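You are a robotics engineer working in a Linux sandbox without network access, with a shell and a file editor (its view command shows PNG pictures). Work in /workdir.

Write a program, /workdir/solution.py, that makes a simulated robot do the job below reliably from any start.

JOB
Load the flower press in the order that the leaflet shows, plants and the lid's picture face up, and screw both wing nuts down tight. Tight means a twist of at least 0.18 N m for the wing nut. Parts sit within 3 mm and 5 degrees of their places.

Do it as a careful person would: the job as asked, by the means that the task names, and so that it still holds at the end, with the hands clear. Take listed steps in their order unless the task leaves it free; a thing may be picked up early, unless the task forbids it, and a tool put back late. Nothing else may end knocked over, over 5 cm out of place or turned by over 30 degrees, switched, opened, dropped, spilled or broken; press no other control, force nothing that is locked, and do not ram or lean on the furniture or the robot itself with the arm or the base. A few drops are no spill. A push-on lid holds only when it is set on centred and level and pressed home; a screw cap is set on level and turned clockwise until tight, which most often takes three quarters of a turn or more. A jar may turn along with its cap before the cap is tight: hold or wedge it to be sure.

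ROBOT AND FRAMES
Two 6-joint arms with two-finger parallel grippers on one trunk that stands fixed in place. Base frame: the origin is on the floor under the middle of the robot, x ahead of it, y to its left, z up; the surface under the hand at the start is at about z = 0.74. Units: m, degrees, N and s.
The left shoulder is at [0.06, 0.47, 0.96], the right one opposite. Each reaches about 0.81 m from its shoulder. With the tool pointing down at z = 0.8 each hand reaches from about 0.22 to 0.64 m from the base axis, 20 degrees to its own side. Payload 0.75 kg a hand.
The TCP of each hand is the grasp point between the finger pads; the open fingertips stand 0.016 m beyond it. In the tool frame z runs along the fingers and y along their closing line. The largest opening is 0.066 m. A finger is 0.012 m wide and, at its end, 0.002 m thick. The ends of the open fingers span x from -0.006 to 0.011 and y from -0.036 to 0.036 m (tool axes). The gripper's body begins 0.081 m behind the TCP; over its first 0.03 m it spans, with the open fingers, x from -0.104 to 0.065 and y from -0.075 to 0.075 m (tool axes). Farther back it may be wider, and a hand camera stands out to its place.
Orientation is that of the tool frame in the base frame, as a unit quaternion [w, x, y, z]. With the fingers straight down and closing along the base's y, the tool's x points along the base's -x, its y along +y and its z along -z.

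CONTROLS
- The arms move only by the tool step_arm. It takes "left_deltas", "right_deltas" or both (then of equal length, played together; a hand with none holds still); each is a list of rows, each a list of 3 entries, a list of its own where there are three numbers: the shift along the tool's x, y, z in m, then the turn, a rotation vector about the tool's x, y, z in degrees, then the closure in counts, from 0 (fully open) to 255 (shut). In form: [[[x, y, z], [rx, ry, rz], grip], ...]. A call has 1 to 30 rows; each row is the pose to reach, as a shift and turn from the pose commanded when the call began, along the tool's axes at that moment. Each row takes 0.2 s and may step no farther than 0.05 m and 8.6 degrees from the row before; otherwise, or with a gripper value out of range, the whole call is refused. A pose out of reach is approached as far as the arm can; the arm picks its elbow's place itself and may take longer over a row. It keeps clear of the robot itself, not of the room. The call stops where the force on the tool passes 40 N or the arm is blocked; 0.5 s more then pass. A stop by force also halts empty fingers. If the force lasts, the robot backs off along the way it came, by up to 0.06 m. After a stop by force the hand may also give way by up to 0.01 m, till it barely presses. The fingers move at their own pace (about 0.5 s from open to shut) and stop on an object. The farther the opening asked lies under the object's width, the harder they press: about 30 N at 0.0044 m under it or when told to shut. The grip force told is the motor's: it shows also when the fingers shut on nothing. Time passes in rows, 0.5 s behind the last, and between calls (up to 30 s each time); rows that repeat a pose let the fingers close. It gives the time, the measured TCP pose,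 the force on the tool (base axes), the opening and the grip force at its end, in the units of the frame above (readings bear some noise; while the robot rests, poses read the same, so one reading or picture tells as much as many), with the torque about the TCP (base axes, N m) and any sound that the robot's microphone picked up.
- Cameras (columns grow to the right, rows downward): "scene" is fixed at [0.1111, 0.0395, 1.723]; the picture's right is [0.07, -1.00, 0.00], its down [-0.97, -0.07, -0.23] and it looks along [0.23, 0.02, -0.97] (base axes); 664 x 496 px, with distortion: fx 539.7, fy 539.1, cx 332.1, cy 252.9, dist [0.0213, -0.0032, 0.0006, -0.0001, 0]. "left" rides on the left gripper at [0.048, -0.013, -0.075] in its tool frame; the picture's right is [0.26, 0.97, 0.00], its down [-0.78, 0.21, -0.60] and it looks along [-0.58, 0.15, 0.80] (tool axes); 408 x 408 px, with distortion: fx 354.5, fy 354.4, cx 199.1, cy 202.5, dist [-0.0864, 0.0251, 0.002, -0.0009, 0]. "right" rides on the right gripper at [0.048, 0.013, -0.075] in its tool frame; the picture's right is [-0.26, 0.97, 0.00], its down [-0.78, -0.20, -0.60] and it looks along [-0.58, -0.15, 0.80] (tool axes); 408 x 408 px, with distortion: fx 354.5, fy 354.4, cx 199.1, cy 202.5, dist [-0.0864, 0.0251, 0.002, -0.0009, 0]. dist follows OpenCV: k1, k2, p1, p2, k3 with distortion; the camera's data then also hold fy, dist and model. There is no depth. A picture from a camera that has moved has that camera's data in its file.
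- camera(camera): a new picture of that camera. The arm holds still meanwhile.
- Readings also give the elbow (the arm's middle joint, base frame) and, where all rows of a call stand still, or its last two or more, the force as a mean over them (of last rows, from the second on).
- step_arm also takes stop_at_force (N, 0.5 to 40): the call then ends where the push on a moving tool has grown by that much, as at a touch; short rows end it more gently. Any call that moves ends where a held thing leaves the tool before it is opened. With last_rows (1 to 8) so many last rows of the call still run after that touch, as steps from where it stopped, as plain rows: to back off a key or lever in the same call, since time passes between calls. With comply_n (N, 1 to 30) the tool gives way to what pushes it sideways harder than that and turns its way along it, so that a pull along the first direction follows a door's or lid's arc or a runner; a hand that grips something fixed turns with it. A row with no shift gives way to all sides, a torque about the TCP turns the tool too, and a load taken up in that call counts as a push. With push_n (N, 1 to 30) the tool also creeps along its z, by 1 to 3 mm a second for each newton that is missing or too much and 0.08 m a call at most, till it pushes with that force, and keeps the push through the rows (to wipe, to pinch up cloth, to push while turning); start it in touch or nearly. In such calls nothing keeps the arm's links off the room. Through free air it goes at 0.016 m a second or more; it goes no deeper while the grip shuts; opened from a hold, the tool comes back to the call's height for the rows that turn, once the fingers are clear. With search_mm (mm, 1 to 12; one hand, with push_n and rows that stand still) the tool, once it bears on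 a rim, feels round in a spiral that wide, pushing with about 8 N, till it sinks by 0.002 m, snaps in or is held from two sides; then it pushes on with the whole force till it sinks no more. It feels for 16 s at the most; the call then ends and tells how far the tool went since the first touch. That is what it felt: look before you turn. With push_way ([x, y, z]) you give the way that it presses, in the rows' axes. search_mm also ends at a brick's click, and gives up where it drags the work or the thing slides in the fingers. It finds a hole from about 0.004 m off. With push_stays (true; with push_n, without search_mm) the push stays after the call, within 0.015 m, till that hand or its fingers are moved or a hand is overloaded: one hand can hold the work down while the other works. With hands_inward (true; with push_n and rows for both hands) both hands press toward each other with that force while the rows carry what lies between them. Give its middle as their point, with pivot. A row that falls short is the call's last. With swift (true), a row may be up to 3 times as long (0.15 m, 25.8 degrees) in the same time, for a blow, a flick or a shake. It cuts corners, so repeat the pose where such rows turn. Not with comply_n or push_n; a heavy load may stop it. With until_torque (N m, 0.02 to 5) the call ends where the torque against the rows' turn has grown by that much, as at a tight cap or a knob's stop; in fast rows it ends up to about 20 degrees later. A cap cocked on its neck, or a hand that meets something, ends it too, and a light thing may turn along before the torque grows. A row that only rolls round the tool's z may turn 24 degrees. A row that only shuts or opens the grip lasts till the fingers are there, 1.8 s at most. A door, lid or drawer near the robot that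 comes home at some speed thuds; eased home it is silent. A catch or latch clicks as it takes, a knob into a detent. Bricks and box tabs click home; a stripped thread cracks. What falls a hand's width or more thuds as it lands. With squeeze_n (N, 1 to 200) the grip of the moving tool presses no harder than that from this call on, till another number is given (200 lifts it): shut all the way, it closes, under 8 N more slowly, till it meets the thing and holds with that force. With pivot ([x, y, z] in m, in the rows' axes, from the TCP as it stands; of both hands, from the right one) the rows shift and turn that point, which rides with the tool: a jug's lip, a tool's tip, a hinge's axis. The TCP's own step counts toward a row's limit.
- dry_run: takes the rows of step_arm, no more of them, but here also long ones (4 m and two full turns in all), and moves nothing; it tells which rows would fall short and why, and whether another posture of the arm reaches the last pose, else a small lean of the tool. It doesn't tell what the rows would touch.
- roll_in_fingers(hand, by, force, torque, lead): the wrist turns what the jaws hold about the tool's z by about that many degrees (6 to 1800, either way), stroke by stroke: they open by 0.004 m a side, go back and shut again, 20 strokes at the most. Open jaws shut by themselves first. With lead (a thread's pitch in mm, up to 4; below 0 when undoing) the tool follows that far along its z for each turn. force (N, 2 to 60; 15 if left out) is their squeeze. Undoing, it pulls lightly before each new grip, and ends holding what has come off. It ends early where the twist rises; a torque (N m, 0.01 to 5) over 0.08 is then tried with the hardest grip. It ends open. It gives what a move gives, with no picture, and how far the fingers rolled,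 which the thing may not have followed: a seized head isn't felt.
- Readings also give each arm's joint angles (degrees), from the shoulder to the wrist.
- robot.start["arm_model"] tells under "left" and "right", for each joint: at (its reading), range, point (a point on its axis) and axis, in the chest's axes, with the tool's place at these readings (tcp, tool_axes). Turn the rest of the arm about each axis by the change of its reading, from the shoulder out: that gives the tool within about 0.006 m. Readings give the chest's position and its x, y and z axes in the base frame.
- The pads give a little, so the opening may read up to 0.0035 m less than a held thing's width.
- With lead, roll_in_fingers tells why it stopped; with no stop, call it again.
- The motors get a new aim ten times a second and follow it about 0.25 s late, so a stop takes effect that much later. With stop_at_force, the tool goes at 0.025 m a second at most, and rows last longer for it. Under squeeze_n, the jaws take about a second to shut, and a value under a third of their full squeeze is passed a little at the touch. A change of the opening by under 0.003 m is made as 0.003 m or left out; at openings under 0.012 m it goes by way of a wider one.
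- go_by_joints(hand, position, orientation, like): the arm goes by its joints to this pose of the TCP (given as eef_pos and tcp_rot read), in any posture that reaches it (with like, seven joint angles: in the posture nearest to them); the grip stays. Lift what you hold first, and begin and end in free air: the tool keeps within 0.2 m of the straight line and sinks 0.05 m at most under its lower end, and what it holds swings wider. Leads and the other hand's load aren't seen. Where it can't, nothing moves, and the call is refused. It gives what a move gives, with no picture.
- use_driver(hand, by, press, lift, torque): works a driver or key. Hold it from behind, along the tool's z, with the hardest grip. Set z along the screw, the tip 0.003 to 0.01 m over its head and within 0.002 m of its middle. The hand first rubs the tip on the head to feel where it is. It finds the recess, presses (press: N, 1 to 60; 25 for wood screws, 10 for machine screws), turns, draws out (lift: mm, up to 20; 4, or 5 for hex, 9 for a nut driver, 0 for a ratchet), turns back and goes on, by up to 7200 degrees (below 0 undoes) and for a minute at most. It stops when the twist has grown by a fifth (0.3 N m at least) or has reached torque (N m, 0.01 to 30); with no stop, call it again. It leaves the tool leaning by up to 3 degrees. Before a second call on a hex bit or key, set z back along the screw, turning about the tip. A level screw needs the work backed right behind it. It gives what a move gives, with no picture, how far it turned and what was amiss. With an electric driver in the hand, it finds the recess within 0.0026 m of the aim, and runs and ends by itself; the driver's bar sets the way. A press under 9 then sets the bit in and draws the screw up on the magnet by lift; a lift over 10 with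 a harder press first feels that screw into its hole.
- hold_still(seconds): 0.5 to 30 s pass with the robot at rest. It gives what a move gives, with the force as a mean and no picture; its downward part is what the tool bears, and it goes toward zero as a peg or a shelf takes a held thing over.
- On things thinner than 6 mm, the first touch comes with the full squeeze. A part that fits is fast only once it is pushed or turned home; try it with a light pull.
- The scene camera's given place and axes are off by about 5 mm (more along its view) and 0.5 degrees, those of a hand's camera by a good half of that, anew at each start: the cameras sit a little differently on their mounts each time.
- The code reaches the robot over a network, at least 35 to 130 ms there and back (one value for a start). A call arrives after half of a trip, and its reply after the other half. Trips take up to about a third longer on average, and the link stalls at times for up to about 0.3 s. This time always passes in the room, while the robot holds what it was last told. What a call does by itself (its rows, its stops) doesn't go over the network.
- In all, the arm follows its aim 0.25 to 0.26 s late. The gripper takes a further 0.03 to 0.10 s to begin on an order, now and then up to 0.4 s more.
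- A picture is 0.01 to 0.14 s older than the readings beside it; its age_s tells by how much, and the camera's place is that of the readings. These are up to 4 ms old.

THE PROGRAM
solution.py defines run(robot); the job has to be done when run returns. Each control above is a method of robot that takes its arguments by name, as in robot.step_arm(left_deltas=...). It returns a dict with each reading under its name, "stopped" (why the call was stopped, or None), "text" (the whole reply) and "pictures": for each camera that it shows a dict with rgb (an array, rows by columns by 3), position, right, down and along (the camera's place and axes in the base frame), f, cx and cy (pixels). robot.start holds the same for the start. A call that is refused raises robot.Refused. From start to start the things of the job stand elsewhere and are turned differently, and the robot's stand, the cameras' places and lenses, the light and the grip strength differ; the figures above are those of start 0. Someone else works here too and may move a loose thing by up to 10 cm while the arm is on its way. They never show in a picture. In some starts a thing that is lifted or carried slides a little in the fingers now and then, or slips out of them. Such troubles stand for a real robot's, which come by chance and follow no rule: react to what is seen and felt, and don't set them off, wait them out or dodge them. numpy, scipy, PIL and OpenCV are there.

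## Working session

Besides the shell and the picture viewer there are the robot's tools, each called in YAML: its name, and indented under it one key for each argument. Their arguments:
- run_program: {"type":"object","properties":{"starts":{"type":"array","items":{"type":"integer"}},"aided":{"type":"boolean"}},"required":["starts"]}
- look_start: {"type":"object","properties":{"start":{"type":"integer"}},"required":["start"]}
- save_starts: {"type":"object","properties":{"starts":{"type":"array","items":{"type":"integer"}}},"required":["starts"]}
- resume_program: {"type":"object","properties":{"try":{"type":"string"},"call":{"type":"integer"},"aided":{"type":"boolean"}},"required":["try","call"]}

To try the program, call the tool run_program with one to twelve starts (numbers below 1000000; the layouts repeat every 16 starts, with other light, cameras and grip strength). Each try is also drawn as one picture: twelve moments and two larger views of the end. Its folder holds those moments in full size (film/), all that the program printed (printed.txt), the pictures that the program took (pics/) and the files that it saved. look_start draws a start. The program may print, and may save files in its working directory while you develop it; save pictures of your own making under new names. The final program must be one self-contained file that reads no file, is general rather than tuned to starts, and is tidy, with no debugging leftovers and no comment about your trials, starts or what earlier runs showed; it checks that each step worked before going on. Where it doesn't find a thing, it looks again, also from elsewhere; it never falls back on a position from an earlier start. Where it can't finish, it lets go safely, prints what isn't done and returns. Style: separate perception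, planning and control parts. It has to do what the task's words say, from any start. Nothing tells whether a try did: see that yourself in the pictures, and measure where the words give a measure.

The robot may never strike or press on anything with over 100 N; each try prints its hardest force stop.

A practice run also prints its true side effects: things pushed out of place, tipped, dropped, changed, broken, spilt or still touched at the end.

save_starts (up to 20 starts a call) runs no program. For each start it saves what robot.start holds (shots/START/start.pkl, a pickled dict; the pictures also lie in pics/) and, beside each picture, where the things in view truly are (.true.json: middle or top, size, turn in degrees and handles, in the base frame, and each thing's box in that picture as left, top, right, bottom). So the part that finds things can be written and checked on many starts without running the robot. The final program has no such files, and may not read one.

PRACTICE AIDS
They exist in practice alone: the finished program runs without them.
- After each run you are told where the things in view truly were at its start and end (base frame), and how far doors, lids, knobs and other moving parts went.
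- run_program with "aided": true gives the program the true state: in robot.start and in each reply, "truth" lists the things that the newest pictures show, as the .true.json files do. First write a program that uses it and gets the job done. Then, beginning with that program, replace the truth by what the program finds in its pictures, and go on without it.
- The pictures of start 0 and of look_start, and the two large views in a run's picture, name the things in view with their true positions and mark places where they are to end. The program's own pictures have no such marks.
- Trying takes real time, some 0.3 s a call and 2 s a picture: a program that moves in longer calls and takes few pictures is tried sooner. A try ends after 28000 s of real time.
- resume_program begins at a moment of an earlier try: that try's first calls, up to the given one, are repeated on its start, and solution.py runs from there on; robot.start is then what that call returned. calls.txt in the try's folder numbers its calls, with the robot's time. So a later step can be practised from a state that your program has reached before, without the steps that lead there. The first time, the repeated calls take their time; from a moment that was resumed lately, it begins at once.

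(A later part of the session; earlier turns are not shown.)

run_program:
  starts: [184,185,186,187,188,189,190,191,192,193,194,195]
  aided: true

```text
start 184: the program ran to its end; ended at 3027 s after 1378 calls; force stops 0; side effects: none; picture: runs/058_start184/film.png
truly, at the start (base frame, m): flower press base middle [0.501, 0.112, 0.769], turned -90.0 degrees; corrugated card middle [0.327, 0.229, 0.757], turned -89.0 degrees; pansy blotter middle [0.325, -0.002, 0.765], turned -91.0 degrees; corrugated card middle [0.415, 0.228, 0.757], turned -92.0 degrees; fern blotter middle [0.414, -0.003, 0.765], turned -89.0 degrees; corrugated card middle [0.587, 0.227, 0.757], turned -89.0 degrees; flower press lid middle [0.372, -0.108, 0.756], turned 29.0 degrees; wing nut middle [0.473, 0.252, 0.753], turned 78.0 degrees; wing nut middle [0.509, -0.127, 0.747], turned -146.0 degrees; flower press board middle [0.451, 0.113, 0.747], turned -90.0 degrees; flower press leaflet middle [0.74, 0.055, 0.873], turned -90.0 degrees
truly, at the end (base frame, m): flower press base middle [0.501, 0.115, 0.769], turned -91.0 degrees; corrugated card middle [0.5, 0.114, 0.766], turned -91.0 degrees; pansy blotter middle [0.5, 0.114, 0.763], turned -91.0 degrees; corrugated card middle [0.5, 0.113, 0.76], turned -91.0 degrees; fern blotter middle [0.5, 0.114, 0.769], turned -91.0 degrees; corrugated card middle [0.5, 0.114, 0.772], turned -91.0 degrees; flower press lid middle [0.5, 0.115, 0.78], turned 89.0 degrees; wing nut middle [0.502, 0.191, 0.796], turned 39.0 degrees; wing nut middle [0.5, 0.039, 0.796], turned 34.0 degrees
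Trying again, as the fern is not where it was
Trying again, as the lid is not where it was
Trying again, as the left arm was stopped in row 18 (left hand): the held thing left the tool; the commanded pose is now the measured one
Trying again, as the left arm was stopped in row 14 (left hand): the held thing left the tool; the commanded pose is now the measured one
The press is loaded and both wing nuts are tight.
calls 1378 robot s 3027 real s 4607 cpu 483

start 185: the program ran to its end; ended at 2556 s after 1213 calls; force stops 0; side effects: none; picture: runs/058_start185/film.png
truly, at the start (base frame, m): flower press base middle [0.505, 0.055, 0.769], turned -90.0 degrees; corrugated card middle [0.33, 0.17, 0.757], turned -89.0 degrees; pansy blotter middle [0.33, -0.06, 0.756], turned -91.0 degrees; corrugated card middle [0.418, 0.17, 0.757], turned -91.0 degrees; fern blotter middle [0.418, -0.06, 0.756], turned -89.0 degrees; corrugated card middle [0.59, 0.17, 0.757], turned -89.0 degrees; flower press lid middle [0.59, -0.06, 0.761], turned -91.0 degrees; wing nut middle [0.506, 0.301, 0.748], turned -156.0 degrees; wing nut middle [0.477, -0.198, 0.747], turned -70.0 degrees; flower press board middle [0.455, 0.055, 0.747], turned -90.0 degrees
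truly, at the end (base frame, m): flower press base middle [0.508, 0.06, 0.769], turned -90.0 degrees; corrugated card middle [0.507, 0.06, 0.766], turned -90.0 degrees; pansy blotter middle [0.508, 0.06, 0.763], turned -90.0 degrees; corrugated card middle [0.508, 0.059, 0.76], turned -90.0 degrees; fern blotter middle [0.507, 0.059, 0.769], turned -90.0 degrees; corrugated card middle [0.507, 0.06, 0.772], turned -90.0 degrees; flower press lid middle [0.507, 0.059, 0.78], turned -90.0 degrees; wing nut middle [0.507, 0.136, 0.796], turned -117.0 degrees; wing nut middle [0.508, -0.016, 0.796], turned -143.0 degrees
Trying again, as the left hand does not hold what it should
The press is loaded and both wing nuts are tight.
calls 1213 robot s 2556 real s 3875 cpu 295

start 186: the program ran to its end; ended at 1930 s after 938 calls; force stops 0; side effects: none; picture: runs/058_start186/film.png
truly, at the start (base frame, m): flower press base middle [0.455, 0.105, 0.769], turned -90.0 degrees; corrugated card middle [0.28, 0.22, 0.757], turned -89.0 degrees; pansy blotter middle [0.28, -0.01, 0.756], turned -91.0 degrees; corrugated card middle [0.368, 0.22, 0.757], turned -91.0 degrees; fern blotter middle [0.368, -0.01, 0.756], turned -89.0 degrees; corrugated card middle [0.54, 0.22, 0.757], turned -89.0 degrees; flower press lid middle [0.54, -0.01, 0.761], turned -91.0 degrees; wing nut middle [0.468, 0.3, 0.753], turned -134.0 degrees; wing nut middle [0.369, -0.138, 0.747], turned 134.0 degrees; flower press board middle [0.405, 0.105, 0.747], turned -90.0 degrees; flower press leaflet middle [0.69, 0.105, 0.873], turned -90.0 degrees
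truly, at the end (base frame, m): flower press base middle [0.454, 0.106, 0.769], turned -90.0 degrees; corrugated card middle [0.453, 0.107, 0.766], turned -90.0 degrees; pansy blotter middle [0.453, 0.107, 0.763], turned -90.0 degrees; corrugated card middle [0.453, 0.107, 0.76], turned -90.0 degrees; fern blotter middle [0.453, 0.107, 0.769], turned -90.0 degrees; corrugated card middle [0.453, 0.107, 0.772], turned -90.0 degrees; flower press lid middle [0.453, 0.107, 0.78], turned -90.0 degrees; wing nut middle [0.454, 0.182, 0.796], turned -135.0 degrees; wing nut middle [0.454, 0.03, 0.796], turned 33.0 degrees
The press is loaded and both wing nuts are tight.
calls 938 robot s 1930 real s 3489 cpu 191

start 187: the program ran to its end; ended at 1519 s after 637 calls; force stops 0; side effects: none; picture: runs/058_start187/film.png
truly, at the start (base frame, m): flower press base middle [0.505, 0.055, 0.769], turned -90.0 degrees; corrugated card middle [0.33, 0.17, 0.757], turned -89.0 degrees; pansy blotter middle [0.33, -0.06, 0.756], turned -91.0 degrees; corrugated card middle [0.418, 0.17, 0.757], turned -91.0 degrees; fern blotter middle [0.418, -0.06, 0.756], turned -89.0 degrees; corrugated card middle [0.59, 0.17, 0.757], turned -89.0 degrees; flower press lid middle [0.59, -0.06, 0.761], turned -91.0 degrees; wing nut middle [0.482, 0.272, 0.753], turned -45.0 degrees; wing nut middle [0.526, -0.159, 0.753], turned 53.0 degrees; flower press board middle [0.455, 0.055, 0.747], turned -90.0 degrees
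truly, at the end (base frame, m): flower press base middle [0.51, 0.05, 0.769], turned -90.0 degrees; corrugated card middle [0.511, 0.049, 0.766], turned -90.0 degrees; corrugated card middle [0.511, 0.049, 0.76], turned -90.0 degrees; corrugated card middle [0.511, 0.049, 0.771], turned -90.0 degrees; flower press lid middle [0.511, 0.049, 0.779], turned -90.0 degrees; wing nut middle [0.156, -0.038, 0.053], turned 68.0 degrees; wing nut middle [0.42, 0.255, 0.756], turned -1.0 degrees
Trying again, as the right arm was stopped in row 22 (right hand): the held thing left the tool; the commanded pose is now the measured one
Trying again, as the left arm was stopped in row 23 (left hand): the held thing left the tool; the commanded pose is now the measured one
Trying again, as a nut is not where it was
Trying again, as a nut is not where it was
Trying again, as a nut is not where it was
Trying again, as a nut is not where it was
Trying again, as a nut is not where it was
Not done: tighten the left wing nut; tighten the right wing nut; put the press back in its place; check that the wing nuts hold.
calls 637 robot s 1519 real s 1823 cpu 299

start 188: the program ran to its end; ended at 2253 s after 1087 calls; force stops 0; side effects: none; picture: runs/058_start188/film.png
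truly, at the start (base frame, m): flower press base middle [0.5, 0.074, 0.769], turned -90.0 degrees; corrugated card middle [0.325, 0.189, 0.757], turned -89.0 degrees; pansy blotter middle [0.325, -0.041, 0.756], turned -91.0 degrees; corrugated card middle [0.413, 0.189, 0.757], turned -91.0 degrees; fern blotter middle [0.413, -0.041, 0.756], turned -89.0 degrees; corrugated card middle [0.585, 0.19, 0.757], turned -88.0 degrees; flower press lid middle [0.404, -0.075, 0.763], turned 1.0 degrees; wing nut middle [0.528, 0.207, 0.753], turned -89.0 degrees; wing nut middle [0.529, -0.127, 0.753], turned 102.0 degrees; flower press board middle [0.45, 0.074, 0.747], turned -90.0 degrees
truly, at the end (base frame, m): flower press base middle [0.499, 0.077, 0.769], turned -90.0 degrees; corrugated card middle [0.498, 0.076, 0.766], turned -90.0 degrees; pansy blotter middle [0.498, 0.076, 0.763], turned -90.0 degrees; corrugated card middle [0.498, 0.076, 0.76], turned -90.0 degrees; fern blotter middle [0.498, 0.076, 0.769], turned -90.0 degrees; corrugated card middle [0.498, 0.075, 0.772], turned -90.0 degrees; flower press lid middle [0.498, 0.077, 0.78], turned -90.0 degrees; wing nut middle [0.499, 0.001, 0.796], turned -143.0 degrees; wing nut middle [0.499, 0.153, 0.796], turned -131.0 degrees
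The press is loaded and both wing nuts are tight.
calls 1087 robot s 2253 real s 3932 cpu 256

start 189: the program ran to its end; ended at 2157 s after 1051 calls; force stops 0; side effects: none; picture: runs/058_start189/film.png
truly, at the start (base frame, m): flower press base middle [0.505, 0.055, 0.769], turned -90.0 degrees; corrugated card middle [0.33, 0.17, 0.757], turned -89.0 degrees; pansy blotter middle [0.33, -0.062, 0.767], turned -91.0 degrees; corrugated card middle [0.418, 0.17, 0.757], turned -92.0 degrees; fern blotter middle [0.418, -0.06, 0.767], turned -89.0 degrees; corrugated card middle [0.59, 0.17, 0.757], turned -89.0 degrees; flower press lid middle [0.373, -0.149, 0.758], turned -168.0 degrees; wing nut middle [0.451, 0.318, 0.747], turned 171.0 degrees; wing nut middle [0.557, -0.21, 0.747], turned -164.0 degrees; flower press board middle [0.455, 0.055, 0.747], turned -90.0 degrees
truly, at the end (base frame, m): flower press base middle [0.503, 0.056, 0.769], turned -90.0 degrees; corrugated card middle [0.503, 0.056, 0.766], turned -90.0 degrees; pansy blotter middle [0.503, 0.056, 0.763], turned -90.0 degrees; corrugated card middle [0.503, 0.056, 0.76], turned -90.0 degrees; fern blotter middle [0.502, 0.055, 0.769], turned -90.0 degrees; corrugated card middle [0.502, 0.055, 0.772], turned -90.0 degrees; flower press lid middle [0.503, 0.055, 0.78], turned -90.0 degrees; wing nut middle [0.503, 0.132, 0.796], turned -124.0 degrees; wing nut middle [0.503, -0.02, 0.796], turned -146.0 degrees
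The press is loaded and both wing nuts are tight.
calls 1051 robot s 2157 real s 3601 cpu 207

start 190: the program ran to its end; ended at 2156 s after 1006 calls; force stops 0; side effects: none; picture: runs/058_start190/film.png
truly, at the start (base frame, m): flower press base middle [0.455, 0.205, 0.769], turned -90.0 degrees; corrugated card middle [0.28, 0.32, 0.757], turned -89.0 degrees; pansy blotter middle [0.28, 0.09, 0.756], turned -91.0 degrees; corrugated card middle [0.368, 0.32, 0.757], turned -91.0 degrees; fern blotter middle [0.368, 0.09, 0.756], turned -89.0 degrees; corrugated card middle [0.54, 0.32, 0.757], turned -89.0 degrees; flower press lid middle [0.451, -0.005, 0.752], turned 65.0 degrees; wing nut middle [0.461, 0.443, 0.752], turned 122.0 degrees; wing nut middle [0.344, -0.022, 0.753], turned -168.0 degrees; flower press board middle [0.405, 0.205, 0.747], turned -90.0 degrees; flower press leaflet middle [0.69, 0.205, 0.873], turned -90.0 degrees
truly, at the end (base frame, m): flower press base middle [0.454, 0.206, 0.769], turned -90.0 degrees; corrugated card middle [0.453, 0.205, 0.772], turned -90.0 degrees; pansy blotter middle [0.453, 0.206, 0.763], turned -90.0 degrees; corrugated card middle [0.453, 0.206, 0.766], turned -90.0 degrees; fern blotter middle [0.453, 0.205, 0.769], turned -90.0 degrees; corrugated card middle [0.453, 0.206, 0.76], turned -90.0 degrees; flower press lid middle [0.454, 0.205, 0.78], turned 89.0 degrees; wing nut middle [0.453, 0.13, 0.796], turned 37.0 degrees; wing nut middle [0.454, 0.282, 0.796], turned -123.0 degrees; flower press board middle [0.405, 0.206, 0.747], turned -90.0 degrees
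Trying again, as the nut is not where it was
The press is loaded and both wing nuts are tight.
calls 1006 robot s 2156 real s 3783 cpu 305

start 191: the program ran to its end; ended at 2729 s after 1259 calls; force stops 0; side effects: none; picture: runs/058_start191/film.png
truly, at the start (base frame, m): flower press base middle [0.555, 0.205, 0.769], turned -90.0 degrees; corrugated card middle [0.38, 0.32, 0.757], turned -89.0 degrees; pansy blotter middle [0.38, 0.09, 0.756], turned -91.0 degrees; corrugated card middle [0.468, 0.32, 0.757], turned -91.0 degrees; fern blotter middle [0.468, 0.09, 0.756], turned -89.0 degrees; corrugated card middle [0.64, 0.32, 0.757], turned -88.0 degrees; flower press lid middle [0.418, 0.103, 0.763], turned 179.0 degrees; wing nut middle [0.483, 0.45, 0.747], turned -69.0 degrees; wing nut middle [0.58, -0.034, 0.748], turned -161.0 degrees; flower press board middle [0.505, 0.205, 0.747], turned -90.0 degrees
truly, at the end (base frame, m): flower press base middle [0.55, 0.209, 0.769], turned -90.0 degrees; corrugated card middle [0.549, 0.208, 0.766], turned -90.0 degrees; pansy blotter middle [0.549, 0.208, 0.763], turned -90.0 degrees; corrugated card middle [0.549, 0.208, 0.76], turned -90.0 degrees; fern blotter middle [0.549, 0.208, 0.769], turned -90.0 degrees; corrugated card middle [0.549, 0.208, 0.772], turned -90.0 degrees; flower press lid middle [0.549, 0.21, 0.78], turned -90.0 degrees; wing nut middle [0.55, 0.133, 0.796], turned -136.0 degrees; wing nut middle [0.549, 0.285, 0.796], turned 60.0 degrees
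Trying again, as the left arm was stopped in row 6 (left hand): the held thing left the tool; the commanded pose is now the measured one
Trying again, as the left arm was stopped in row 13 (left hand): the held thing left the tool; the commanded pose is now the measured one
Trying again, as the left arm was stopped in row 4 (left hand): the held thing left the tool; the commanded pose is now the measured one
The press is loaded and both wing nuts are tight.
calls 1259 robot s 2729 real s 4329 cpu 319

start 192: the program ran to its end; ended at 2251 s after 1042 calls; force stops 0; side effects: none; picture: runs/058_start192/film.png
truly, at the start (base frame, m): flower press base middle [0.455, 0.105, 0.769], turned -90.0 degrees; corrugated card middle [0.28, 0.22, 0.757], turned -89.0 degrees; pansy blotter middle [0.28, -0.01, 0.756], turned -91.0 degrees; corrugated card middle [0.368, 0.22, 0.757], turned -91.0 degrees; fern blotter middle [0.368, -0.01, 0.756], turned -89.0 degrees; corrugated card middle [0.54, 0.22, 0.757], turned -88.0 degrees; flower press lid middle [0.332, 0.013, 0.763], turned 58.0 degrees; wing nut middle [0.458, 0.309, 0.753], turned -91.0 degrees; wing nut middle [0.544, -0.11, 0.753], turned 91.0 degrees; flower press board middle [0.405, 0.105, 0.747], turned -90.0 degrees; flower press leaflet middle [0.69, 0.105, 0.873], turned -90.0 degrees
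truly, at the end (base frame, m): flower press base middle [0.455, 0.108, 0.769], turned -90.0 degrees; corrugated card middle [0.454, 0.107, 0.772], turned -90.0 degrees; pansy blotter middle [0.454, 0.109, 0.763], turned -90.0 degrees; corrugated card middle [0.454, 0.109, 0.76], turned -90.0 degrees; fern blotter middle [0.454, 0.107, 0.769], turned -90.0 degrees; corrugated card middle [0.454, 0.108, 0.766], turned -90.0 degrees; flower press lid middle [0.454, 0.107, 0.78], turned 89.0 degrees; wing nut middle [0.455, 0.184, 0.796], turned 50.0 degrees; wing nut middle [0.454, 0.032, 0.796], turned -149.0 degrees
The press is loaded and both wing nuts are tight.
calls 1042 robot s 2251 real s 3881 cpu 223

start 193: the program ran to its end; ended at 2562 s after 1168 calls; force stops 0; side effects: none; picture: runs/058_start193/film.png
truly, at the start (base frame, m): flower press base middle [0.505, 0.155, 0.769], turned -90.0 degrees; corrugated card middle [0.33, 0.27, 0.757], turned -89.0 degrees; pansy blotter middle [0.33, 0.04, 0.756], turned -91.0 degrees; corrugated card middle [0.418, 0.27, 0.757], turned -91.0 degrees; fern blotter middle [0.418, 0.04, 0.756], turned -89.0 degrees; corrugated card middle [0.59, 0.27, 0.757], turned -89.0 degrees; flower press lid middle [0.59, 0.04, 0.761], turned -91.0 degrees; wing nut middle [0.429, 0.397, 0.747], turned -40.0 degrees; wing nut middle [0.495, 0.001, 0.753], turned -77.0 degrees; flower press board middle [0.455, 0.155, 0.747], turned -90.0 degrees; flower press leaflet middle [0.74, 0.155, 0.873], turned -90.0 degrees
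truly, at the end (base frame, m): flower press base middle [0.504, 0.157, 0.769], turned -90.0 degrees; corrugated card middle [0.503, 0.156, 0.772], turned -90.0 degrees; pansy blotter middle [0.504, 0.157, 0.763], turned -90.0 degrees; corrugated card middle [0.504, 0.157, 0.76], turned -90.0 degrees; fern blotter middle [0.503, 0.156, 0.769], turned -90.0 degrees; flower press lid middle [0.504, 0.156, 0.78], turned -90.0 degrees; wing nut middle [0.504, 0.081, 0.796], turned -138.0 degrees; wing nut middle [0.503, 0.233, 0.796], turned -122.0 degrees
Trying again, as the left arm was stopped in row 5 (left hand): the held thing left the tool; the commanded pose is now the measured one
Trying again, as the left arm was stopped in row 8 (left hand): the held thing left the tool; the commanded pose is now the measured one
The press is loaded and both wing nuts are tight.
calls 1168 robot s 2562 real s 3984 cpu 345

start 194: the program ran to its end; ended at 2338 s after 1120 calls; force stops 0; side effects: none; picture: runs/058_start194/film.png
truly, at the start (base frame, m): flower press base middle [0.505, 0.055, 0.769], turned -90.0 degrees; corrugated card middle [0.33, 0.17, 0.757], turned -89.0 degrees; pansy blotter middle [0.33, -0.06, 0.756], turned -91.0 degrees; corrugated card middle [0.418, 0.17, 0.757], turned -91.0 degrees; fern blotter middle [0.418, -0.06, 0.756], turned -89.0 degrees; corrugated card middle [0.59, 0.17, 0.757], turned -89.0 degrees; flower press lid middle [0.59, -0.06, 0.761], turned -91.0 degrees; wing nut middle [0.421, 0.308, 0.747], turned 55.0 degrees; wing nut middle [0.478, -0.185, 0.747], turned -142.0 degrees; flower press board middle [0.455, 0.055, 0.747], turned -90.0 degrees; flower press leaflet middle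 [0.74, 0.055, 0.873], turned -90.0 degrees
truly, at the end (base frame, m): flower press base middle [0.505, 0.056, 0.769], turned -90.0 degrees; corrugated card middle [0.505, 0.055, 0.766], turned -90.0 degrees; pansy blotter middle [0.505, 0.055, 0.763], turned -89.0 degrees; corrugated card middle [0.505, 0.055, 0.76], turned -89.0 degrees; fern blotter middle [0.505, 0.055, 0.769], turned -90.0 degrees; corrugated card middle [0.505, 0.055, 0.772], turned -90.0 degrees; flower press lid middle [0.506, 0.056, 0.78], turned -90.0 degrees; wing nut middle [0.505, 0.132, 0.796], turned -125.0 degrees; wing nut middle [0.506, -0.02, 0.796], turned -141.0 degrees
The press is loaded and both wing nuts are tight.
calls 1120 robot s 2338 real s 3913 cpu 224

start 195: the program ran to its end; ended at 2209 s after 1091 calls; force stops 0; side effects: none; picture: runs/058_start195/film.png
truly, at the start (base frame, m): flower press base middle [0.455, 0.105, 0.769], turned -90.0 degrees; corrugated card middle [0.28, 0.22, 0.757], turned -89.0 degrees; pansy blotter middle [0.28, -0.01, 0.756], turned -91.0 degrees; corrugated card middle [0.368, 0.22, 0.757], turned -91.0 degrees; fern blotter middle [0.368, -0.01, 0.756], turned -89.0 degrees; corrugated card middle [0.54, 0.22, 0.757], turned -89.0 degrees; flower press lid middle [0.54, -0.01, 0.761], turned -91.0 degrees; wing nut middle [0.36, 0.347, 0.747], turned 72.0 degrees; wing nut middle [0.452, -0.123, 0.753], turned 6.0 degrees; flower press board middle [0.405, 0.105, 0.747], turned -90.0 degrees; flower press leaflet middle [0.69, 0.105, 0.873], turned -90.0 degrees
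truly, at the end (base frame, m): flower press base middle [0.453, 0.11, 0.769], turned -91.0 degrees; corrugated card middle [0.452, 0.109, 0.772], turned -91.0 degrees; pansy blotter middle [0.452, 0.111, 0.763], turned -91.0 degrees; corrugated card middle [0.452, 0.11, 0.76], turned -91.0 degrees; fern blotter middle [0.452, 0.11, 0.769], turned -91.0 degrees; corrugated card middle [0.452, 0.11, 0.766], turned -91.0 degrees; flower press lid middle [0.452, 0.11, 0.78], turned -91.0 degrees; wing nut middle [0.454, 0.186, 0.796], turned 50.0 degrees; wing nut middle [0.452, 0.034, 0.796], turned -142.0 degrees
Trying again, as a wing nut has turned in the fingers
The press is loaded and both wing nuts are tight.
calls 1091 robot s 2209 real s 3953 cpu 253
```

```bash
cd /workdir/runs/058_start187; grep -v "aim\|miss\|pic" log.txt | cut -c1-230 | awk '$1>=330' | head -70; cat /tmp/t.py
```

```text
 330  714  EXAMINE nut@[288  48 754] t90
 339  740  => nut@[289  49 752] t89
 339  740    vs nut[0 0 0] y1 t89/96
 339  740  MOVE_NUT nut@[289  49 752] t89 left
 339  740    TAKE nut@[289  49 752] t89 grip(left w40 lean53 x-1 c4.6)->[411 259 747] t7 lean46
 343  752        vs nut[ 0 -1 -1] y1 t91/96
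 345  754        vs nut[ 0 -1 -1] y1 t91/96
 355  764        vs nut[0 0 1] y0 t93/94
 355  764    SET_DOWN nut@[286  52 798] t93 grip(left w40 lean55 x-1 c2.2)->[411 259 747] t7 lean48
 359  779        vs nut[-1  0  0] y2 t9/8
 367  790  EXAMINE nut@[411 259 747] t7
 373  804  => nut@[412 258 746] t0
 373  804    vs nut[-2  0  0] y1 t0/0
 373  804  MOVE_NUT nut@[481 283 757] t114 left
 373  804    TAKE nut@[481 283 757] t114 grip(left w40 lean102 x-0 c1.0)->[288  48 754] t90 lean12
 378  833        vs nut[-1  1  0] y-0 t115/118
 380  835        vs nut[-1  1  0] y-0 t115/118
 388  844        vs nut[-2  1  0] y-1 t115/117
 388  844    SET_DOWN nut@[479 283 802] t115 grip(left w40 lean103 x0 c0.1)->[288  48 754] t90 lean13
 391  852        vs nut[ 0 -1  1] y-0 t90/92
 396  860  EXAMINE nut@[288  48 754] t90
 403  878  => nut@[291  49 752] t91
 403  878    vs nut[-1  0 -1] y0 t91/96
 403  878  MOVE_NUT nut@[291  49 752] t91 left
 403  878    TAKE nut@[291  49 752] t91 grip(left w40 lean55 x-0 c4.4)->[366 198 747] t7 lean48
 407  890        vs nut[ 0 -1 -1] y1 t92/96
 409  892        vs nut[ 0 -1 -1] y1 t93/96
 419  903        vs nut[0 0 1] y1 t94/96
 419  903    SET_DOWN nut@[290  50 799] t94 grip(left w40 lean57 x-1 c2.4)->[366 198 747] t7 lean50
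 420  911      TEXT heard: thud stopped in row 23 (left hand): the held thing left the tool; the commanded pose is now the measured one
 420  911      !! the left arm was stopped in row 23 (left hand): the held thing left the tool; the commanded pose is now the measured one
 420  911    !! the left arm was stopped in row 23 (left hand): the held thing left the tool; the commanded pose is now the measured one
 420  911  PRINT Trying again, as the left arm was stopped in row 23 (left hand): the held thing left the tool; the commanded pose is now the measured one
 420  911  RECOVER
 426  921  SURVEY
 449  983    FIND_PRESS 
 449  983    -> True
 449  983  => base@[503  54 758] t0 nut@[412 259 746] t3 nut@[183  -1 735] t41
 449  983    vs nut[-2  1  0] y-1 t3/0 nut[-230 -266  -13] y82 t41/0
 449  983  EXAMINE nut@[412 259 746] t3
 455 1008  => nut@[412 258 746] t0
 455 1008    vs nut[-1  0  0] y1 t0/0
 455 1008  EXAMINE nut@[183  -1 735] t41
 463 1032    !! a nut is not where it was
 463 1032  PRINT Trying again, as a nut is not where it was
 463 1032  RECOVER
 469 1043  SURVEY
 492 1108    FIND_PRESS 
 492 1108    -> True
 492 1108  => base@[503  53 758] t0 nut@[413 259 745] t4 nut@[182 -13 742] t42
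 492 1108    vs nut[-1  0 -1] y-1 t4/0 nut[-230 -265   -6] y84 t42/0
 492 1108  EXAMINE nut@[413 259 745] t4
 498 1133  => nut@[412 258 746] t0
 498 1133    vs nut[-1  0  0] y1 t0/0
 498 1133  EXAMINE nut@[182 -13 742] t42
 505 1155    !! a nut is not where it was
 505 1155  PRINT Trying again, as a nut is not where it was
 505 1155  RECOVER
 511 1166  SURVEY
 534 1230    FIND_PRESS 
 534 1230    -> True
 534 1230  => base@[503  53 758] t0 nut@[412 258 746] t2 nut@[181 -11 738] t39
 534 1230    vs nut[-1  0  0] y-3 t2/0 nut[-229 -264  -11] y73 t39/0
 534 1230  EXAMINE nut@[412 258 746] t2
 540 1255  => nut@[412 258 746] t0
 540 1255    vs nut[-1  0  0] y1 t0/0
 540 1255  EXAMINE nut@[181 -11 738] t39
 547 1276    !! a nut is not where it was
 547 1276  PRINT Trying again, as a nut is not where it was
 547 1276  RECOVER
import re,glob,sys
for d in sorted(glob.glob('/workdir/runs/054_start*')):
    L=open(d+'/log.txt').read().split('\n');tot={0:0,1:0};last={};out={0:[],1:[]};bolt=None;first={};back={0:[],1:[]};newstroke=False
    for l in L:
        m=re.search(r'SCREW_DOWN (\d)',l)
        if m: bolt=int(m.group(1))
        m=re.search(r'START_NUT.* (\d) (left|right)',l)
        if m: b=int(m.group(1));tot[b]=0;last.pop(b,None);first.pop(b,None)
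        if 'STROKE' in l: newstroke=True
        if bolt is not None and ' twist ' in l:
            m=re.search(r'nut%d z(\d+) rel (\d+)'%bolt,l)
            if m:
                z,r=int(m.group(1)),int(m.group(2))
                if bolt in last:
                    dd=(last[bolt]-r+150)%360-150 if newstroke else (last[bolt]-r+60)%360-60
                    tot[bolt]+=dd
                    if newstroke and dd<-5: back[bolt].append((tot[bolt]-dd,-dd))
                else: first[bolt]=(z,r)
                last[bolt]=r;newstroke=False
        if 'TIGHTEN' in l: out[bolt].append(tot[bolt])
    print(d[-12:],*['| n%d first %s snug at %s end %d back %s'%(b,first.get(b),out[b][:2],tot[b],back[b][:3]) for b in (0,1)])
```

```bash
cd /workdir && ls src dev runs | tail -60 && diff -r src /tmp/src_058 && echo same && cat src/57_plan_nuts.py
```

```text
050_start136
050_start140
050_start141
050_start142
050_start143
050_start152
051_start134
052_start134
053_start160
053_start161
053_start162
053_start163
053_start164
053_start165
053_start166
053_start167
053_start168
053_start169
053_start170
053_start171
054_start172
054_start173
054_start174
054_start175
054_start176
054_start177
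054_start178
054_start179
054_start180
054_start181
054_start182
054_start183
055_start173
056_start172
057_start172
058_start184
058_start185
058_start186
058_start187
058_start188
058_start189
058_start190
058_start191
058_start192
058_start193
058_start194
058_start195

src:
00_head.py
10_shapes.py
20_belief.py
30_find.py
40_scene.py
50_plan.py
55_plan_plates.py
57_plan_nuts.py
70_control.py
80_skills.py
90_job.py
same


# ======================================================================================================
# Planning III: how to stand a nut up, which hand turns it, and where the press stands for that
# ======================================================================================================

WINGS_WIDTH, HUB_WIDTH = 0.040, 0.012
TURNING_REACH = 0.575  # up to here, seen from above, a hand works well straight down
FINGER_ROOM = np.array([(x, y, 0) for x in (-0.031, 0.031) for y in (-0.011, 0, 0.011)])  # around an upright nut
TWO_MOVES = 7.8  # the cost of standing a nut up from which on it may be cheaper to lay it elsewhere first
LANE = 0.030  # so far the press can slide toward either row of rests


def pad_margin(points):
    """How far points of the tool frame lie inside the rim of the finger pads."""
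    back = FINGERTIP[2] - points[..., 2]
    return np.minimum(back, 0.00575 + 0.18 * back - np.abs(points[..., 0] - FINGERTIP[0]))


def tool_axes(closing, lean):
    along = rotation(closing * lean) @ unit(closing * closing[2] - UP)
    return np.c_[np.cross(closing, along), closing, along]


def tip_grip(room, pose, axes):
    """A tool pose that closes on both wing tips of a nut, as well inside the pads as the floor lets it."""
    tips, across = apply(pose, NUT.TIPS), unit(np.cross(axes[:, 1], UP))
    down = unit(axes[:, 1] * axes[2, 1] - UP)
    offsets = np.array([a * across + d * down for a in range(-8, 9) for d in np.arange(0, 9, 0.25)]) * MM
    origins = tips.mean(0) - axes @ FINGERTIP + offsets
    ends = [(x, side * (WINGS_WIDTH / 2 + y), 0.016) for x in (-0.002, 0.0095) for side in (-1, 1)
            for y in (0, LEEWAY / 2 + 0.002)]
    corners = (origins[:, None] + ends @ axes.T).reshape(-1, 3)
    clear = (corners[:, 2] - floor(room.slabs, corners, MM)).reshape(len(origins), -1).min(1) > 0.3 * MM
    margins = np.where(clear, pad_margin((tips - origins[:, None]) @ axes).min(1), -1)
    best = (np.minimum(margins, 0.0055) - 0.01 * np.linalg.norm(offsets, axis=1)).argmax()
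    return frame(axes, origins[best]), margins[best]


def wing_grips(room, pose):
    """Workable grips on a nut's wing tips."""
    grips, wings = [], pose[:3, 0]
    slope = np.arcsin(wings[2])
    slopes = {slope - np.clip(slope, -ease, ease) for ease in (0, 7 * DEG, 14 * DEG)} if abs(slope) > 4 * DEG else {0}
    for sign, lean in itertools.product((1, -1), range(-54, 55, 6)):
        closings = [sign * (np.cos(s) * unit(wings * [1, 1, 0]) + np.sin(s) * UP) for s in slopes]
        tool, margin = max((tip_grip(room, pose, tool_axes(c, lean * DEG)) for c in closings), key=lambda g: g[1])
        cost = workable(room, tool, WINGS_WIDTH) if margin > -0.3 * MM else None
        if cost is not None:
            grips.append(Grip(room.side, inverse(pose) @ tool, None, WINGS_WIDTH, cost + 2 / (1 + margin / MM)))
    return grips


def hub_grips(room, pose):
    """Workable grips on a nut's hub: on its flanks if it stands; if it lies, on its two ends above the wings.

    A fingertip that leans there is moved aside, so that its lower corner comes between the wings.
    """
    standing = slant(pose) < 10 * DEG
    closing, width = (pose[:3, 1], HUB_WIDTH + 0.004) if standing else (pose[:3, 2], HUB_WIDTH)
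    grips = []
    for sign, lean in itertools.product((1, -1), range(-40, 41, 5)) if abs(closing[2]) < 0.55 else ():
        axes = tool_axes(sign * closing, lean * DEG)
        askew = 0 if standing else axes[:, 0] @ pose[:3, 1] * np.sign(pose[2, 1])
        offset = (np.clip(0.006 * askew, -0.002, 0.002), 0, 0.001 if standing else -0.003)
        tool = frame(axes, apply(pose, (0, 0, HUB_WIDTH / 2)) + axes @ (offset - FINGERTIP))
        cost = workable(room, tool, width)
        if cost is not None and abs(askew) < 0.65:
            grips.append(Grip(room.side, inverse(pose) @ tool, None, width, cost + 4 + 3 * abs(askew)))
    return grips


def free_spots(room):
    """Level places, beside the lane of the press, where a nut has room around it."""
    others = [thing.pose()[:3, 3] for thing in room.scene.loose("nut") if thing not in room.ignore]
    spots = []
    for x, y in itertools.product((-0.2, -0.14, -0.085, 0, 0.085, 0.14, 0.2), (-0.21, -0.175, -0.131, -0.087)):
        around = apply(room.scene.kit(), np.r_[[[x, y, 0]], ring(0.0125, 8) + [x, y, 0]])
        heights = floor(room.slabs, around)
        level = np.ptp(heights) < 0.5 * MM and heights[0] < REST_Z + 0.5 * MM
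        if level and floor(room.slabs, around, 0.008).max() < heights[0] + 0.5 * MM:
            spot = np.r_[around[0, :2], heights[0]]
            if all(np.linalg.norm(other - spot) > 0.06 for other in others):
                spots.append(spot)
    return spots


def resting_on(spot, attitude):
    """The pose of a nut in this attitude that just touches the floor, with its middle over a spot."""
    middle = attitude[:3, :3] @ NUT.middle
    return frame(attitude[:3, :3], spot - [middle[0], middle[1], apply(attitude, NUT.corners)[:, 2].min()])


def upright_goals(room, turner, most):
    """Upright poses for a nut, each with its cost; best are those in reach of the hand that is to turn it.

    A nut that leans a little drops onto its foot, so leans of up to most degrees are allowed.
    """
    goals = []
    for spot in free_spots(room):
        reach, narrow = room.scene.hands[turner].distance(spot), spot[2] > BOARD_Z + MM
        cost = 2 * abs(reach - 0.42) + (3 + 20 * (reach - TURNING_REACH)) * (reach > TURNING_REACH - 0.015)
        cost += 8 * exposure(room.scene, spot)
        for yaw in np.arange(0, 360, 15) * DEG:
            if floor(room.slabs, spot + apply(turn(z=yaw), FINGER_ROOM)).max() < spot[2] + 3 * MM:
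                goals += [(cost + (lean / (8 if narrow else 12)) ** 2 + narrow,
                           resting_on(spot, turn(z=yaw) @ turn(x=lean * DEG))) for lean in range(-most, most + 1, 7)]
    return goals


def lying_goals(room, turner):
    """Poses of a nut lying on its hub, each with its cost; best point their wings to the hand that is to turn it."""
    goals, hand = [], room.scene.hands[turner]
    for spot, yaw in itertools.product(free_spots(room), range(0, 360, 30)):
        pose = resting_on(spot, turn(z=yaw * DEG) @ turn(x=90 * DEG))
        toward = pose[:3, 2] @ unit((hand.kinematics.shoulder - spot) * [1, 1, 0])
        if spot[2] < BOARD_Z + MM:
            goals.append((6 * abs(hand.distance(spot) - 0.48) + 1 - toward, pose))
    return goals


def plan_nut_move(scene, nut, turner):
    """The next pick and place on the way to having a nut upright for the hand that is to turn it, or None.

    A nut that cannot be stood up well from where it lies is first laid where, and how, it can.
    """
    rooms = [Room(scene, side, ignore=[nut], other_arm=False) for side in SIDES]

    def moves(pose, goals):
        return heapq.merge(*[set_downs(room, wing_grips(room, pose) + hub_grips(room, pose), goals) for room in rooms],
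                           key=lambda grip: grip.cost)

    def cost_to_stand(pose):
        return min((grip.cost for grip in itertools.islice(moves(pose, upright), 1)), default=np.inf)

    upright = upright_goals(rooms[0], turner, 21)
    best = next(moves(nut.pose(), upright), None)
    least, layings = best.cost if best else np.inf, moves(nut.pose(), lying_goals(rooms[0], turner))
    for grip in itertools.islice(layings, 20) if least > TWO_MOVES else ():
        spot = np.r_[apply(grip.goal, NUT.middle)[:2], apply(grip.goal, NUT.corners)[:, 2].min()]
        tipped = frame(grip.goal[:3, :3]) @ turn(x=6 * DEG)
        at_rest = [resting_on(spot, tipped @ turn(z=roll * DEG)) for roll in (11, -11)]
        onward = max(map(cost_to_stand, at_rest))
        if grip.cost + onward < least or not best:
            best, least = grip, grip.cost + onward
        if onward < TWO_MOVES - 2:
            break
    return best or next(moves(nut.pose(), upright_goals(rooms[0], turner, 28)), None)


def upright_grips(side, yaw, width, height):
    """The two grips from straight above on an upright nut, with the fingertips at a height over its foot."""
    return [Grip(side, shift(z=height) @ turn(z=yaw + half_turn) @ DOWN @ frame(origin=-FINGERTIP), width=width)
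            for half_turn in (0, np.pi)]


def plan_nut_pick(scene, nut, side):
    """The grip with which a hand takes a loose nut to a bolt; None unless it stands upright beside the lane."""
    room, pose = Room(scene, side, ignore=[nut], other_arm=False), nut.pose()
    if slant(pose) > 6 * DEG or abs(apply(inverse(scene.kit()), pose[:3, 3])[1]) < 0.075:
        return None
    costs = [(workable(room, pose @ grip.tool, grip.width), grip)
             for grip in upright_grips(side, 90 * DEG, WINGS_WIDTH, 0.0055)]
    return min((entry for entry in costs if entry[0] is not None), key=lambda entry: entry[0], default=(0, None))[1]


def wind_at(hand, tool):
    q = hand.posture(tool)
    return -np.inf if q is None else hand.kinematics.wind(q)


def plan_nut_start(scene, nut, bolt, side):
    """The pose of a held nut on a bolt's tip, in the base's frame, at which the wrist is wound well back."""
    def cost(place):
        return abs(wind_at(scene.hands[side], scene.base.pose() @ place @ inverse(nut.local())) - 135 * DEG)

    return min((shift(*HOLES[bolt, :2], BOLT_Z - BASE_Z) @ turn(z=yaw * DEG) for yaw in range(0, 360, 10)), key=cost)


def plan_wound_grip(scene, nut, side):
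    """The grip on the hub of a nut on its bolt, from just over the lid, that leaves the wrist the longer stroke.

    The fingers stand ahead of the wings and close to them, so that they cannot slip round.
    """
    grips = upright_grips(side, -22 * DEG, HUB_WIDTH + 0.003, 0.0035 - scene.play_under(nut))
    return max(grips, key=lambda grip: wind_at(scene.hands[side], nut.pose() @ grip.tool))


def turning_side(scene):
    """The hand that turns the nuts."""
    return min(SIDES, key=lambda side: scene.hands[side].distance(scene.kit()[:3, 3]))


def out_of_bounds(scene, bolt, base):
    """How far a bolt of a press at a pose stands beyond the turning hand's reach, or beyond the board's support."""
    spot = apply(base, HOLES[bolt])
    overhang = abs(apply(inverse(scene.kit()), spot)[0]) - BOARD.points[:, 0].max() + 0.015
    return max(scene.hands[turning_side(scene)].distance(spot) - TURNING_REACH, overhang)


def plan_turning_place(scene, bolt):
    """The place in the kit's frame where the press stands for work on a bolt; if possible one that suits both bolts."""
    def cost(place):
        own, other = (max(out_of_bounds(scene, number, scene.kit() @ place) + 0.012, 0) for number in (bolt, 1 - bolt))
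        return np.linalg.norm(place[:3, 3]) + 100 * own + (other > 0)

    return min((shift(x, y) for x in np.arange(-17, 18) * 0.01 for y in (0, -LANE / 2, -LANE)), key=cost)


def plan_lead(scene, bolt, side):
    """The shift by which the grip on a bolt's nut is aimed beyond it, so that the press keeps its turning place.

    Under its push the hand creeps toward the shoulder, and the press goes where the fingers shut.
    """
    hand, spot = scene.hands[side], apply(scene.base.pose(), HOLES[bolt])
    crept = hand.distance(apply(scene.kit() @ plan_turning_place(scene, bolt), HOLES[bolt])) - hand.distance(spot)
    outward = unit((spot - hand.kinematics.shoulder) * [1, 1, 0])
    return frame(origin=np.clip(0.002 + 0.3 * crept, 0, 0.0035) * outward)


def plan_slide(scene, goal):
    """A grip on the lid that slides the press toward a pose, as far as one hand can, or None."""
    lid, start = scene.stack[-1], scene.base.pose()
    for share in (1, 0.5):
        end = nudged(start, twist_to(goal, start) * [share, share, 0, 0, 0, 1])
        grip = plan_carry(scene, lid, [(0, end @ lid.local())], ignore=[scene.base] + scene.stack)
        if grip:
            return grip
    return None
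```

```bash
cd /workdir && cat src/50_plan.py
```

```text
# ======================================================================================================
# Planning I: room to move, ways through it and places to look from
# ======================================================================================================

TRUNK_SKIN = skin(TRUNK)


def exposure(scene, point):
    """How far a point lies out toward the table's near edge, over which a thing that slips could be lost."""
    return max(-0.13 - apply(inverse(scene.kit()), point)[1], 0)


class Room:
    """What one arm has to keep clear of, as things stand. The other arm may be given a planned posture."""

    def __init__(self, scene, side, ignore=(), other_q=None, other_arm=True):
        self.scene, self.side, self.hand, self.ignore = scene, side, scene.hands[side], ignore
        self.load = [(solid, thing.local()) for thing in scene.held(side) for solid in thing.shape.solids]
        other = scene.hands[OTHER[side]]
        self.other = other.parts(other_q) if other_arm else []
        self.other += [(solid, other.pose(other_q) @ thing.local())
                       for thing in scene.held(OTHER[side]) for solid in thing.shape.solids if other_arm]
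        self.other_skin = skin(self.other) if other_arm else np.array([[0, 0, 9.0]])
        things = [thing for thing in scene.fixtures + scene.pieces if not thing.carried() and thing not in ignore]
        self.points = [np.array([[0, 0, 9.0]])]
        self.points += [apply(thing.pose(), thing.shape.rim) for thing in things if thing.kind != "board"]
        self.solids = [part for thing in things for part in thing.parts()]
        self.slabs = scene.slabs(ignore)
        self.leaflet = [(LEAFLET, scene.kit())] if scene.board else []
        if scene.base in things:
            self.points.append(skin([(bolt, scene.base.pose()) for bolt in BOLTS]))
        self.points = np.vstack(self.points)

    def near_work(self, parts):
        """The gap between some parts and the table with what lies on it."""
        corners = np.vstack([apply(pose, solid.corners) for solid, pose in parts])
        return min(corners[:, 2].min() - TABLE_Z, clearance(self.solids, corners), clearance(parts, self.points))

    def fits(self, q, gap, fingers=MM):
        """Whether the hand can work at a posture: the fingers close to things, all else well clear."""
        parts = self.hand.parts(q, gap)
        return (self.near_trunk(q) > 0 and self.near_work(parts[:2]) > fingers and self.near_work(parts[2:]) > 0.006
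                and self.over_floor(parts[:2]) > fingers and self.near_rest(parts) > 0)

    def over_floor(self, parts):
        """How high some parts stand over the slabs that lie under them."""
        corners = np.vstack([apply(pose, solid.corners) for solid, pose in parts])
        return (corners[:, 2] - floor(self.slabs, corners)).min()

    def near_trunk(self, q):
        """The room that is left between the gripper and the robot's own trunk, as the robot reckons it."""
        parts = gripper_parts(self.hand.kinematics.forward(q), OPEN_GAP)
        return min(clearance(TRUNK, skin(parts)), clearance(parts, TRUNK_SKIN)) - 0.008

    def near_rest(self, parts):
        """The room that is left beyond a safe distance from the leaflet and the other arm."""
        points = skin(parts)
        gap = min(clearance(parts, self.other_skin), clearance(self.other, points)) - 0.02
        return min(gap, clearance(self.leaflet, points) - 0.005)

    def gap(self, q):
        tool = self.hand.pose(q)
        parts = self.hand.parts(q) + [(solid, tool @ pose) for solid, pose in self.load]
        return min(self.near_work(parts), self.near_rest(parts), self.near_trunk(q))

    def straight(self, start, end):
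        """The least gap on the way between two postures, along which all joints turn evenly."""
        count = int(np.abs(end - start).max() / (4 * DEG)) + 3
        return min(self.gap(q) for q in between(start, end, np.linspace(0, 1, count)[1:]))

    def detour(self, q, size):
        """A posture with the tool drawn up and back by about this much, at random; a load stays over the table."""
        tool, rng = self.hand.pose(q), self.scene.rng
        spot, inward = tool[:3, 3], unit((self.hand.kinematics.shoulder - tool[:3, 3]) * [1, 1, 0])
        away = size * (UP * rng.uniform(0.4, 1) + inward * rng.uniform(0.1, 1) + rng.normal(0, 0.2, 3))
        if self.load:
            away += max(exposure(self.scene, spot + away) - exposure(self.scene, spot), 0) * self.scene.kit()[:3, 1]
        return self.hand.posture(frame(origin=away) @ tool)

    def route(self, goal):
        """Postures to pass on the way to a goal, the goal included, or None. A wide way is tried first."""
        start = self.hand.q
        at_ends, direct = min(self.gap(start), self.gap(goal)), self.straight(start, goal)
        for attempt in range(60):
            margin = min(0.020 - 0.0002 * attempt, at_ends - MM)
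            if direct > margin:
                return [goal]
            way = [start] + [self.detour(q, 0.05 + 0.004 * attempt) for q in (start, goal)] + [goal]
            if all(q is not None for q in way) and all(self.straight(a, b) > margin for a, b in zip(way, way[1:])):
                return way[1:]
        return None


def camera_poses(target, distances, elevations):
    """Poses of an upright or rolled camera that looks at a target."""
    for distance, elevation, azimuth, roll in itertools.product(distances, elevations, range(-160, 161, 20),
                                                                (0, -45, 45)):
        yield (frame(origin=target) @ turn(z=azimuth * DEG) @ turn(y=(90 + elevation) * DEG)
               @ turn(z=(roll - 90) * DEG) @ shift(z=-distance))


def way_to_view(room, points, distances, elevations, liking=None):
    """The route to a posture from which the hand's camera sees as many of the points as it can, or None."""
    hand, mount = room.hand, room.scene.cameras[room.side].local()
    options = []
    for camera in camera_poses(points.mean(0), distances, elevations):
        tool = camera @ inverse(mount)
        q = hand.posture(tool, margin=1.0)
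        if q is not None:
            local = apply(inverse(camera), points)
            seen = np.all(np.abs(local[:, :2]) < 0.54 * local[:, 2:], 1)
            seen &= ~hidden(room.other + gripper_parts(tool, hand.gap)[:2], camera[:3, 3], points, 3 * MM)
            cost = np.linalg.norm(camera[:3, 3] - points.mean(0)) + 0.03 * np.linalg.norm(q - hand.q)
            options.append((seen.mean() - cost + (liking(camera) if liking else 0), q))
    roomy = (q for _, q in sorted(options, key=lambda option: -option[0]) if room.gap(q) > 0.018)
    return next(filter(None, map(room.route, itertools.islice(roomy, 8))), None)


def survey_views(scene, side, scatter):
    """What a hand looks at in a survey, from what distances and elevations: its own half, the other, the middle."""
    own = -1 if side == "left" else 1
    views = [((0.13 * own, -0.05), (0.17, 0.17), (0.40, 0.45), (55, 65, 75)),
             ((-0.10 * own, -0.06), (0.15, 0.16), (0.40, 0.46, 0.52), (45, 55, 65)),
             ((0, -0.01), (0.11, 0.10), (0.28, 0.33), (50, 62))]
    for middle, size, distances, elevations in views:
        points = grid((-1, 1), (-1, 1), 0.5).reshape(-1, 3) * [*size, 0]
        yield apply(scene.kit() @ shift(*scene.rng.normal(middle, scatter)), points), distances, elevations


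def watching_view(thing, pose):
    """What the other hand looks at while a thing is put on the bolts, and from what distances and elevations."""
    if thing.kind == "nut":
        return pose[:3, 3] + np.r_[ring(0.02, 8, 0.03), ring(0.02, 8)], (0.2, 0.25, 0.3, 0.36, 0.42), (25, 35, 45)
    base = shift(*pose[:2, 3], BASE_Z) @ turn(z=heading(pose))
    return np.r_[apply(pose, thing.shape.points), apply(base, BASE.points)], (0.24, 0.29, 0.34, 0.4), (35, 45, 58)


def parking_posture(scene, side):
    """A posture away from the work, in which the arm hides least of it from the scene camera."""
    hand, sign = scene.hands[side], 1 if side == "left" else -1
    middle = scene.board.pose()[:2, 3] if scene.board else WORK_MIDDLE
    work = grid((-0.2, 0.2), (-0.3, 0.3), 0.05, BOARD_Z).reshape(-1, 3) + [*middle, 0]
    tools = [shift(0.22, 0.47 * sign, 1.0) @ DOWN, shift(0.05, 0.22 * sign, 1.0) @ turn(z=-sign * np.pi / 2) @ DOWN]
    postures = [hand.kinematics.posture(tool) for tool in tools]
    hides = [hidden(hand.parts(q), scene.cameras["scene"].anchor[:3, 3], work).mean() for q in postures]
    return postures[int(hides[1] < hides[0] - 0.04)]
```

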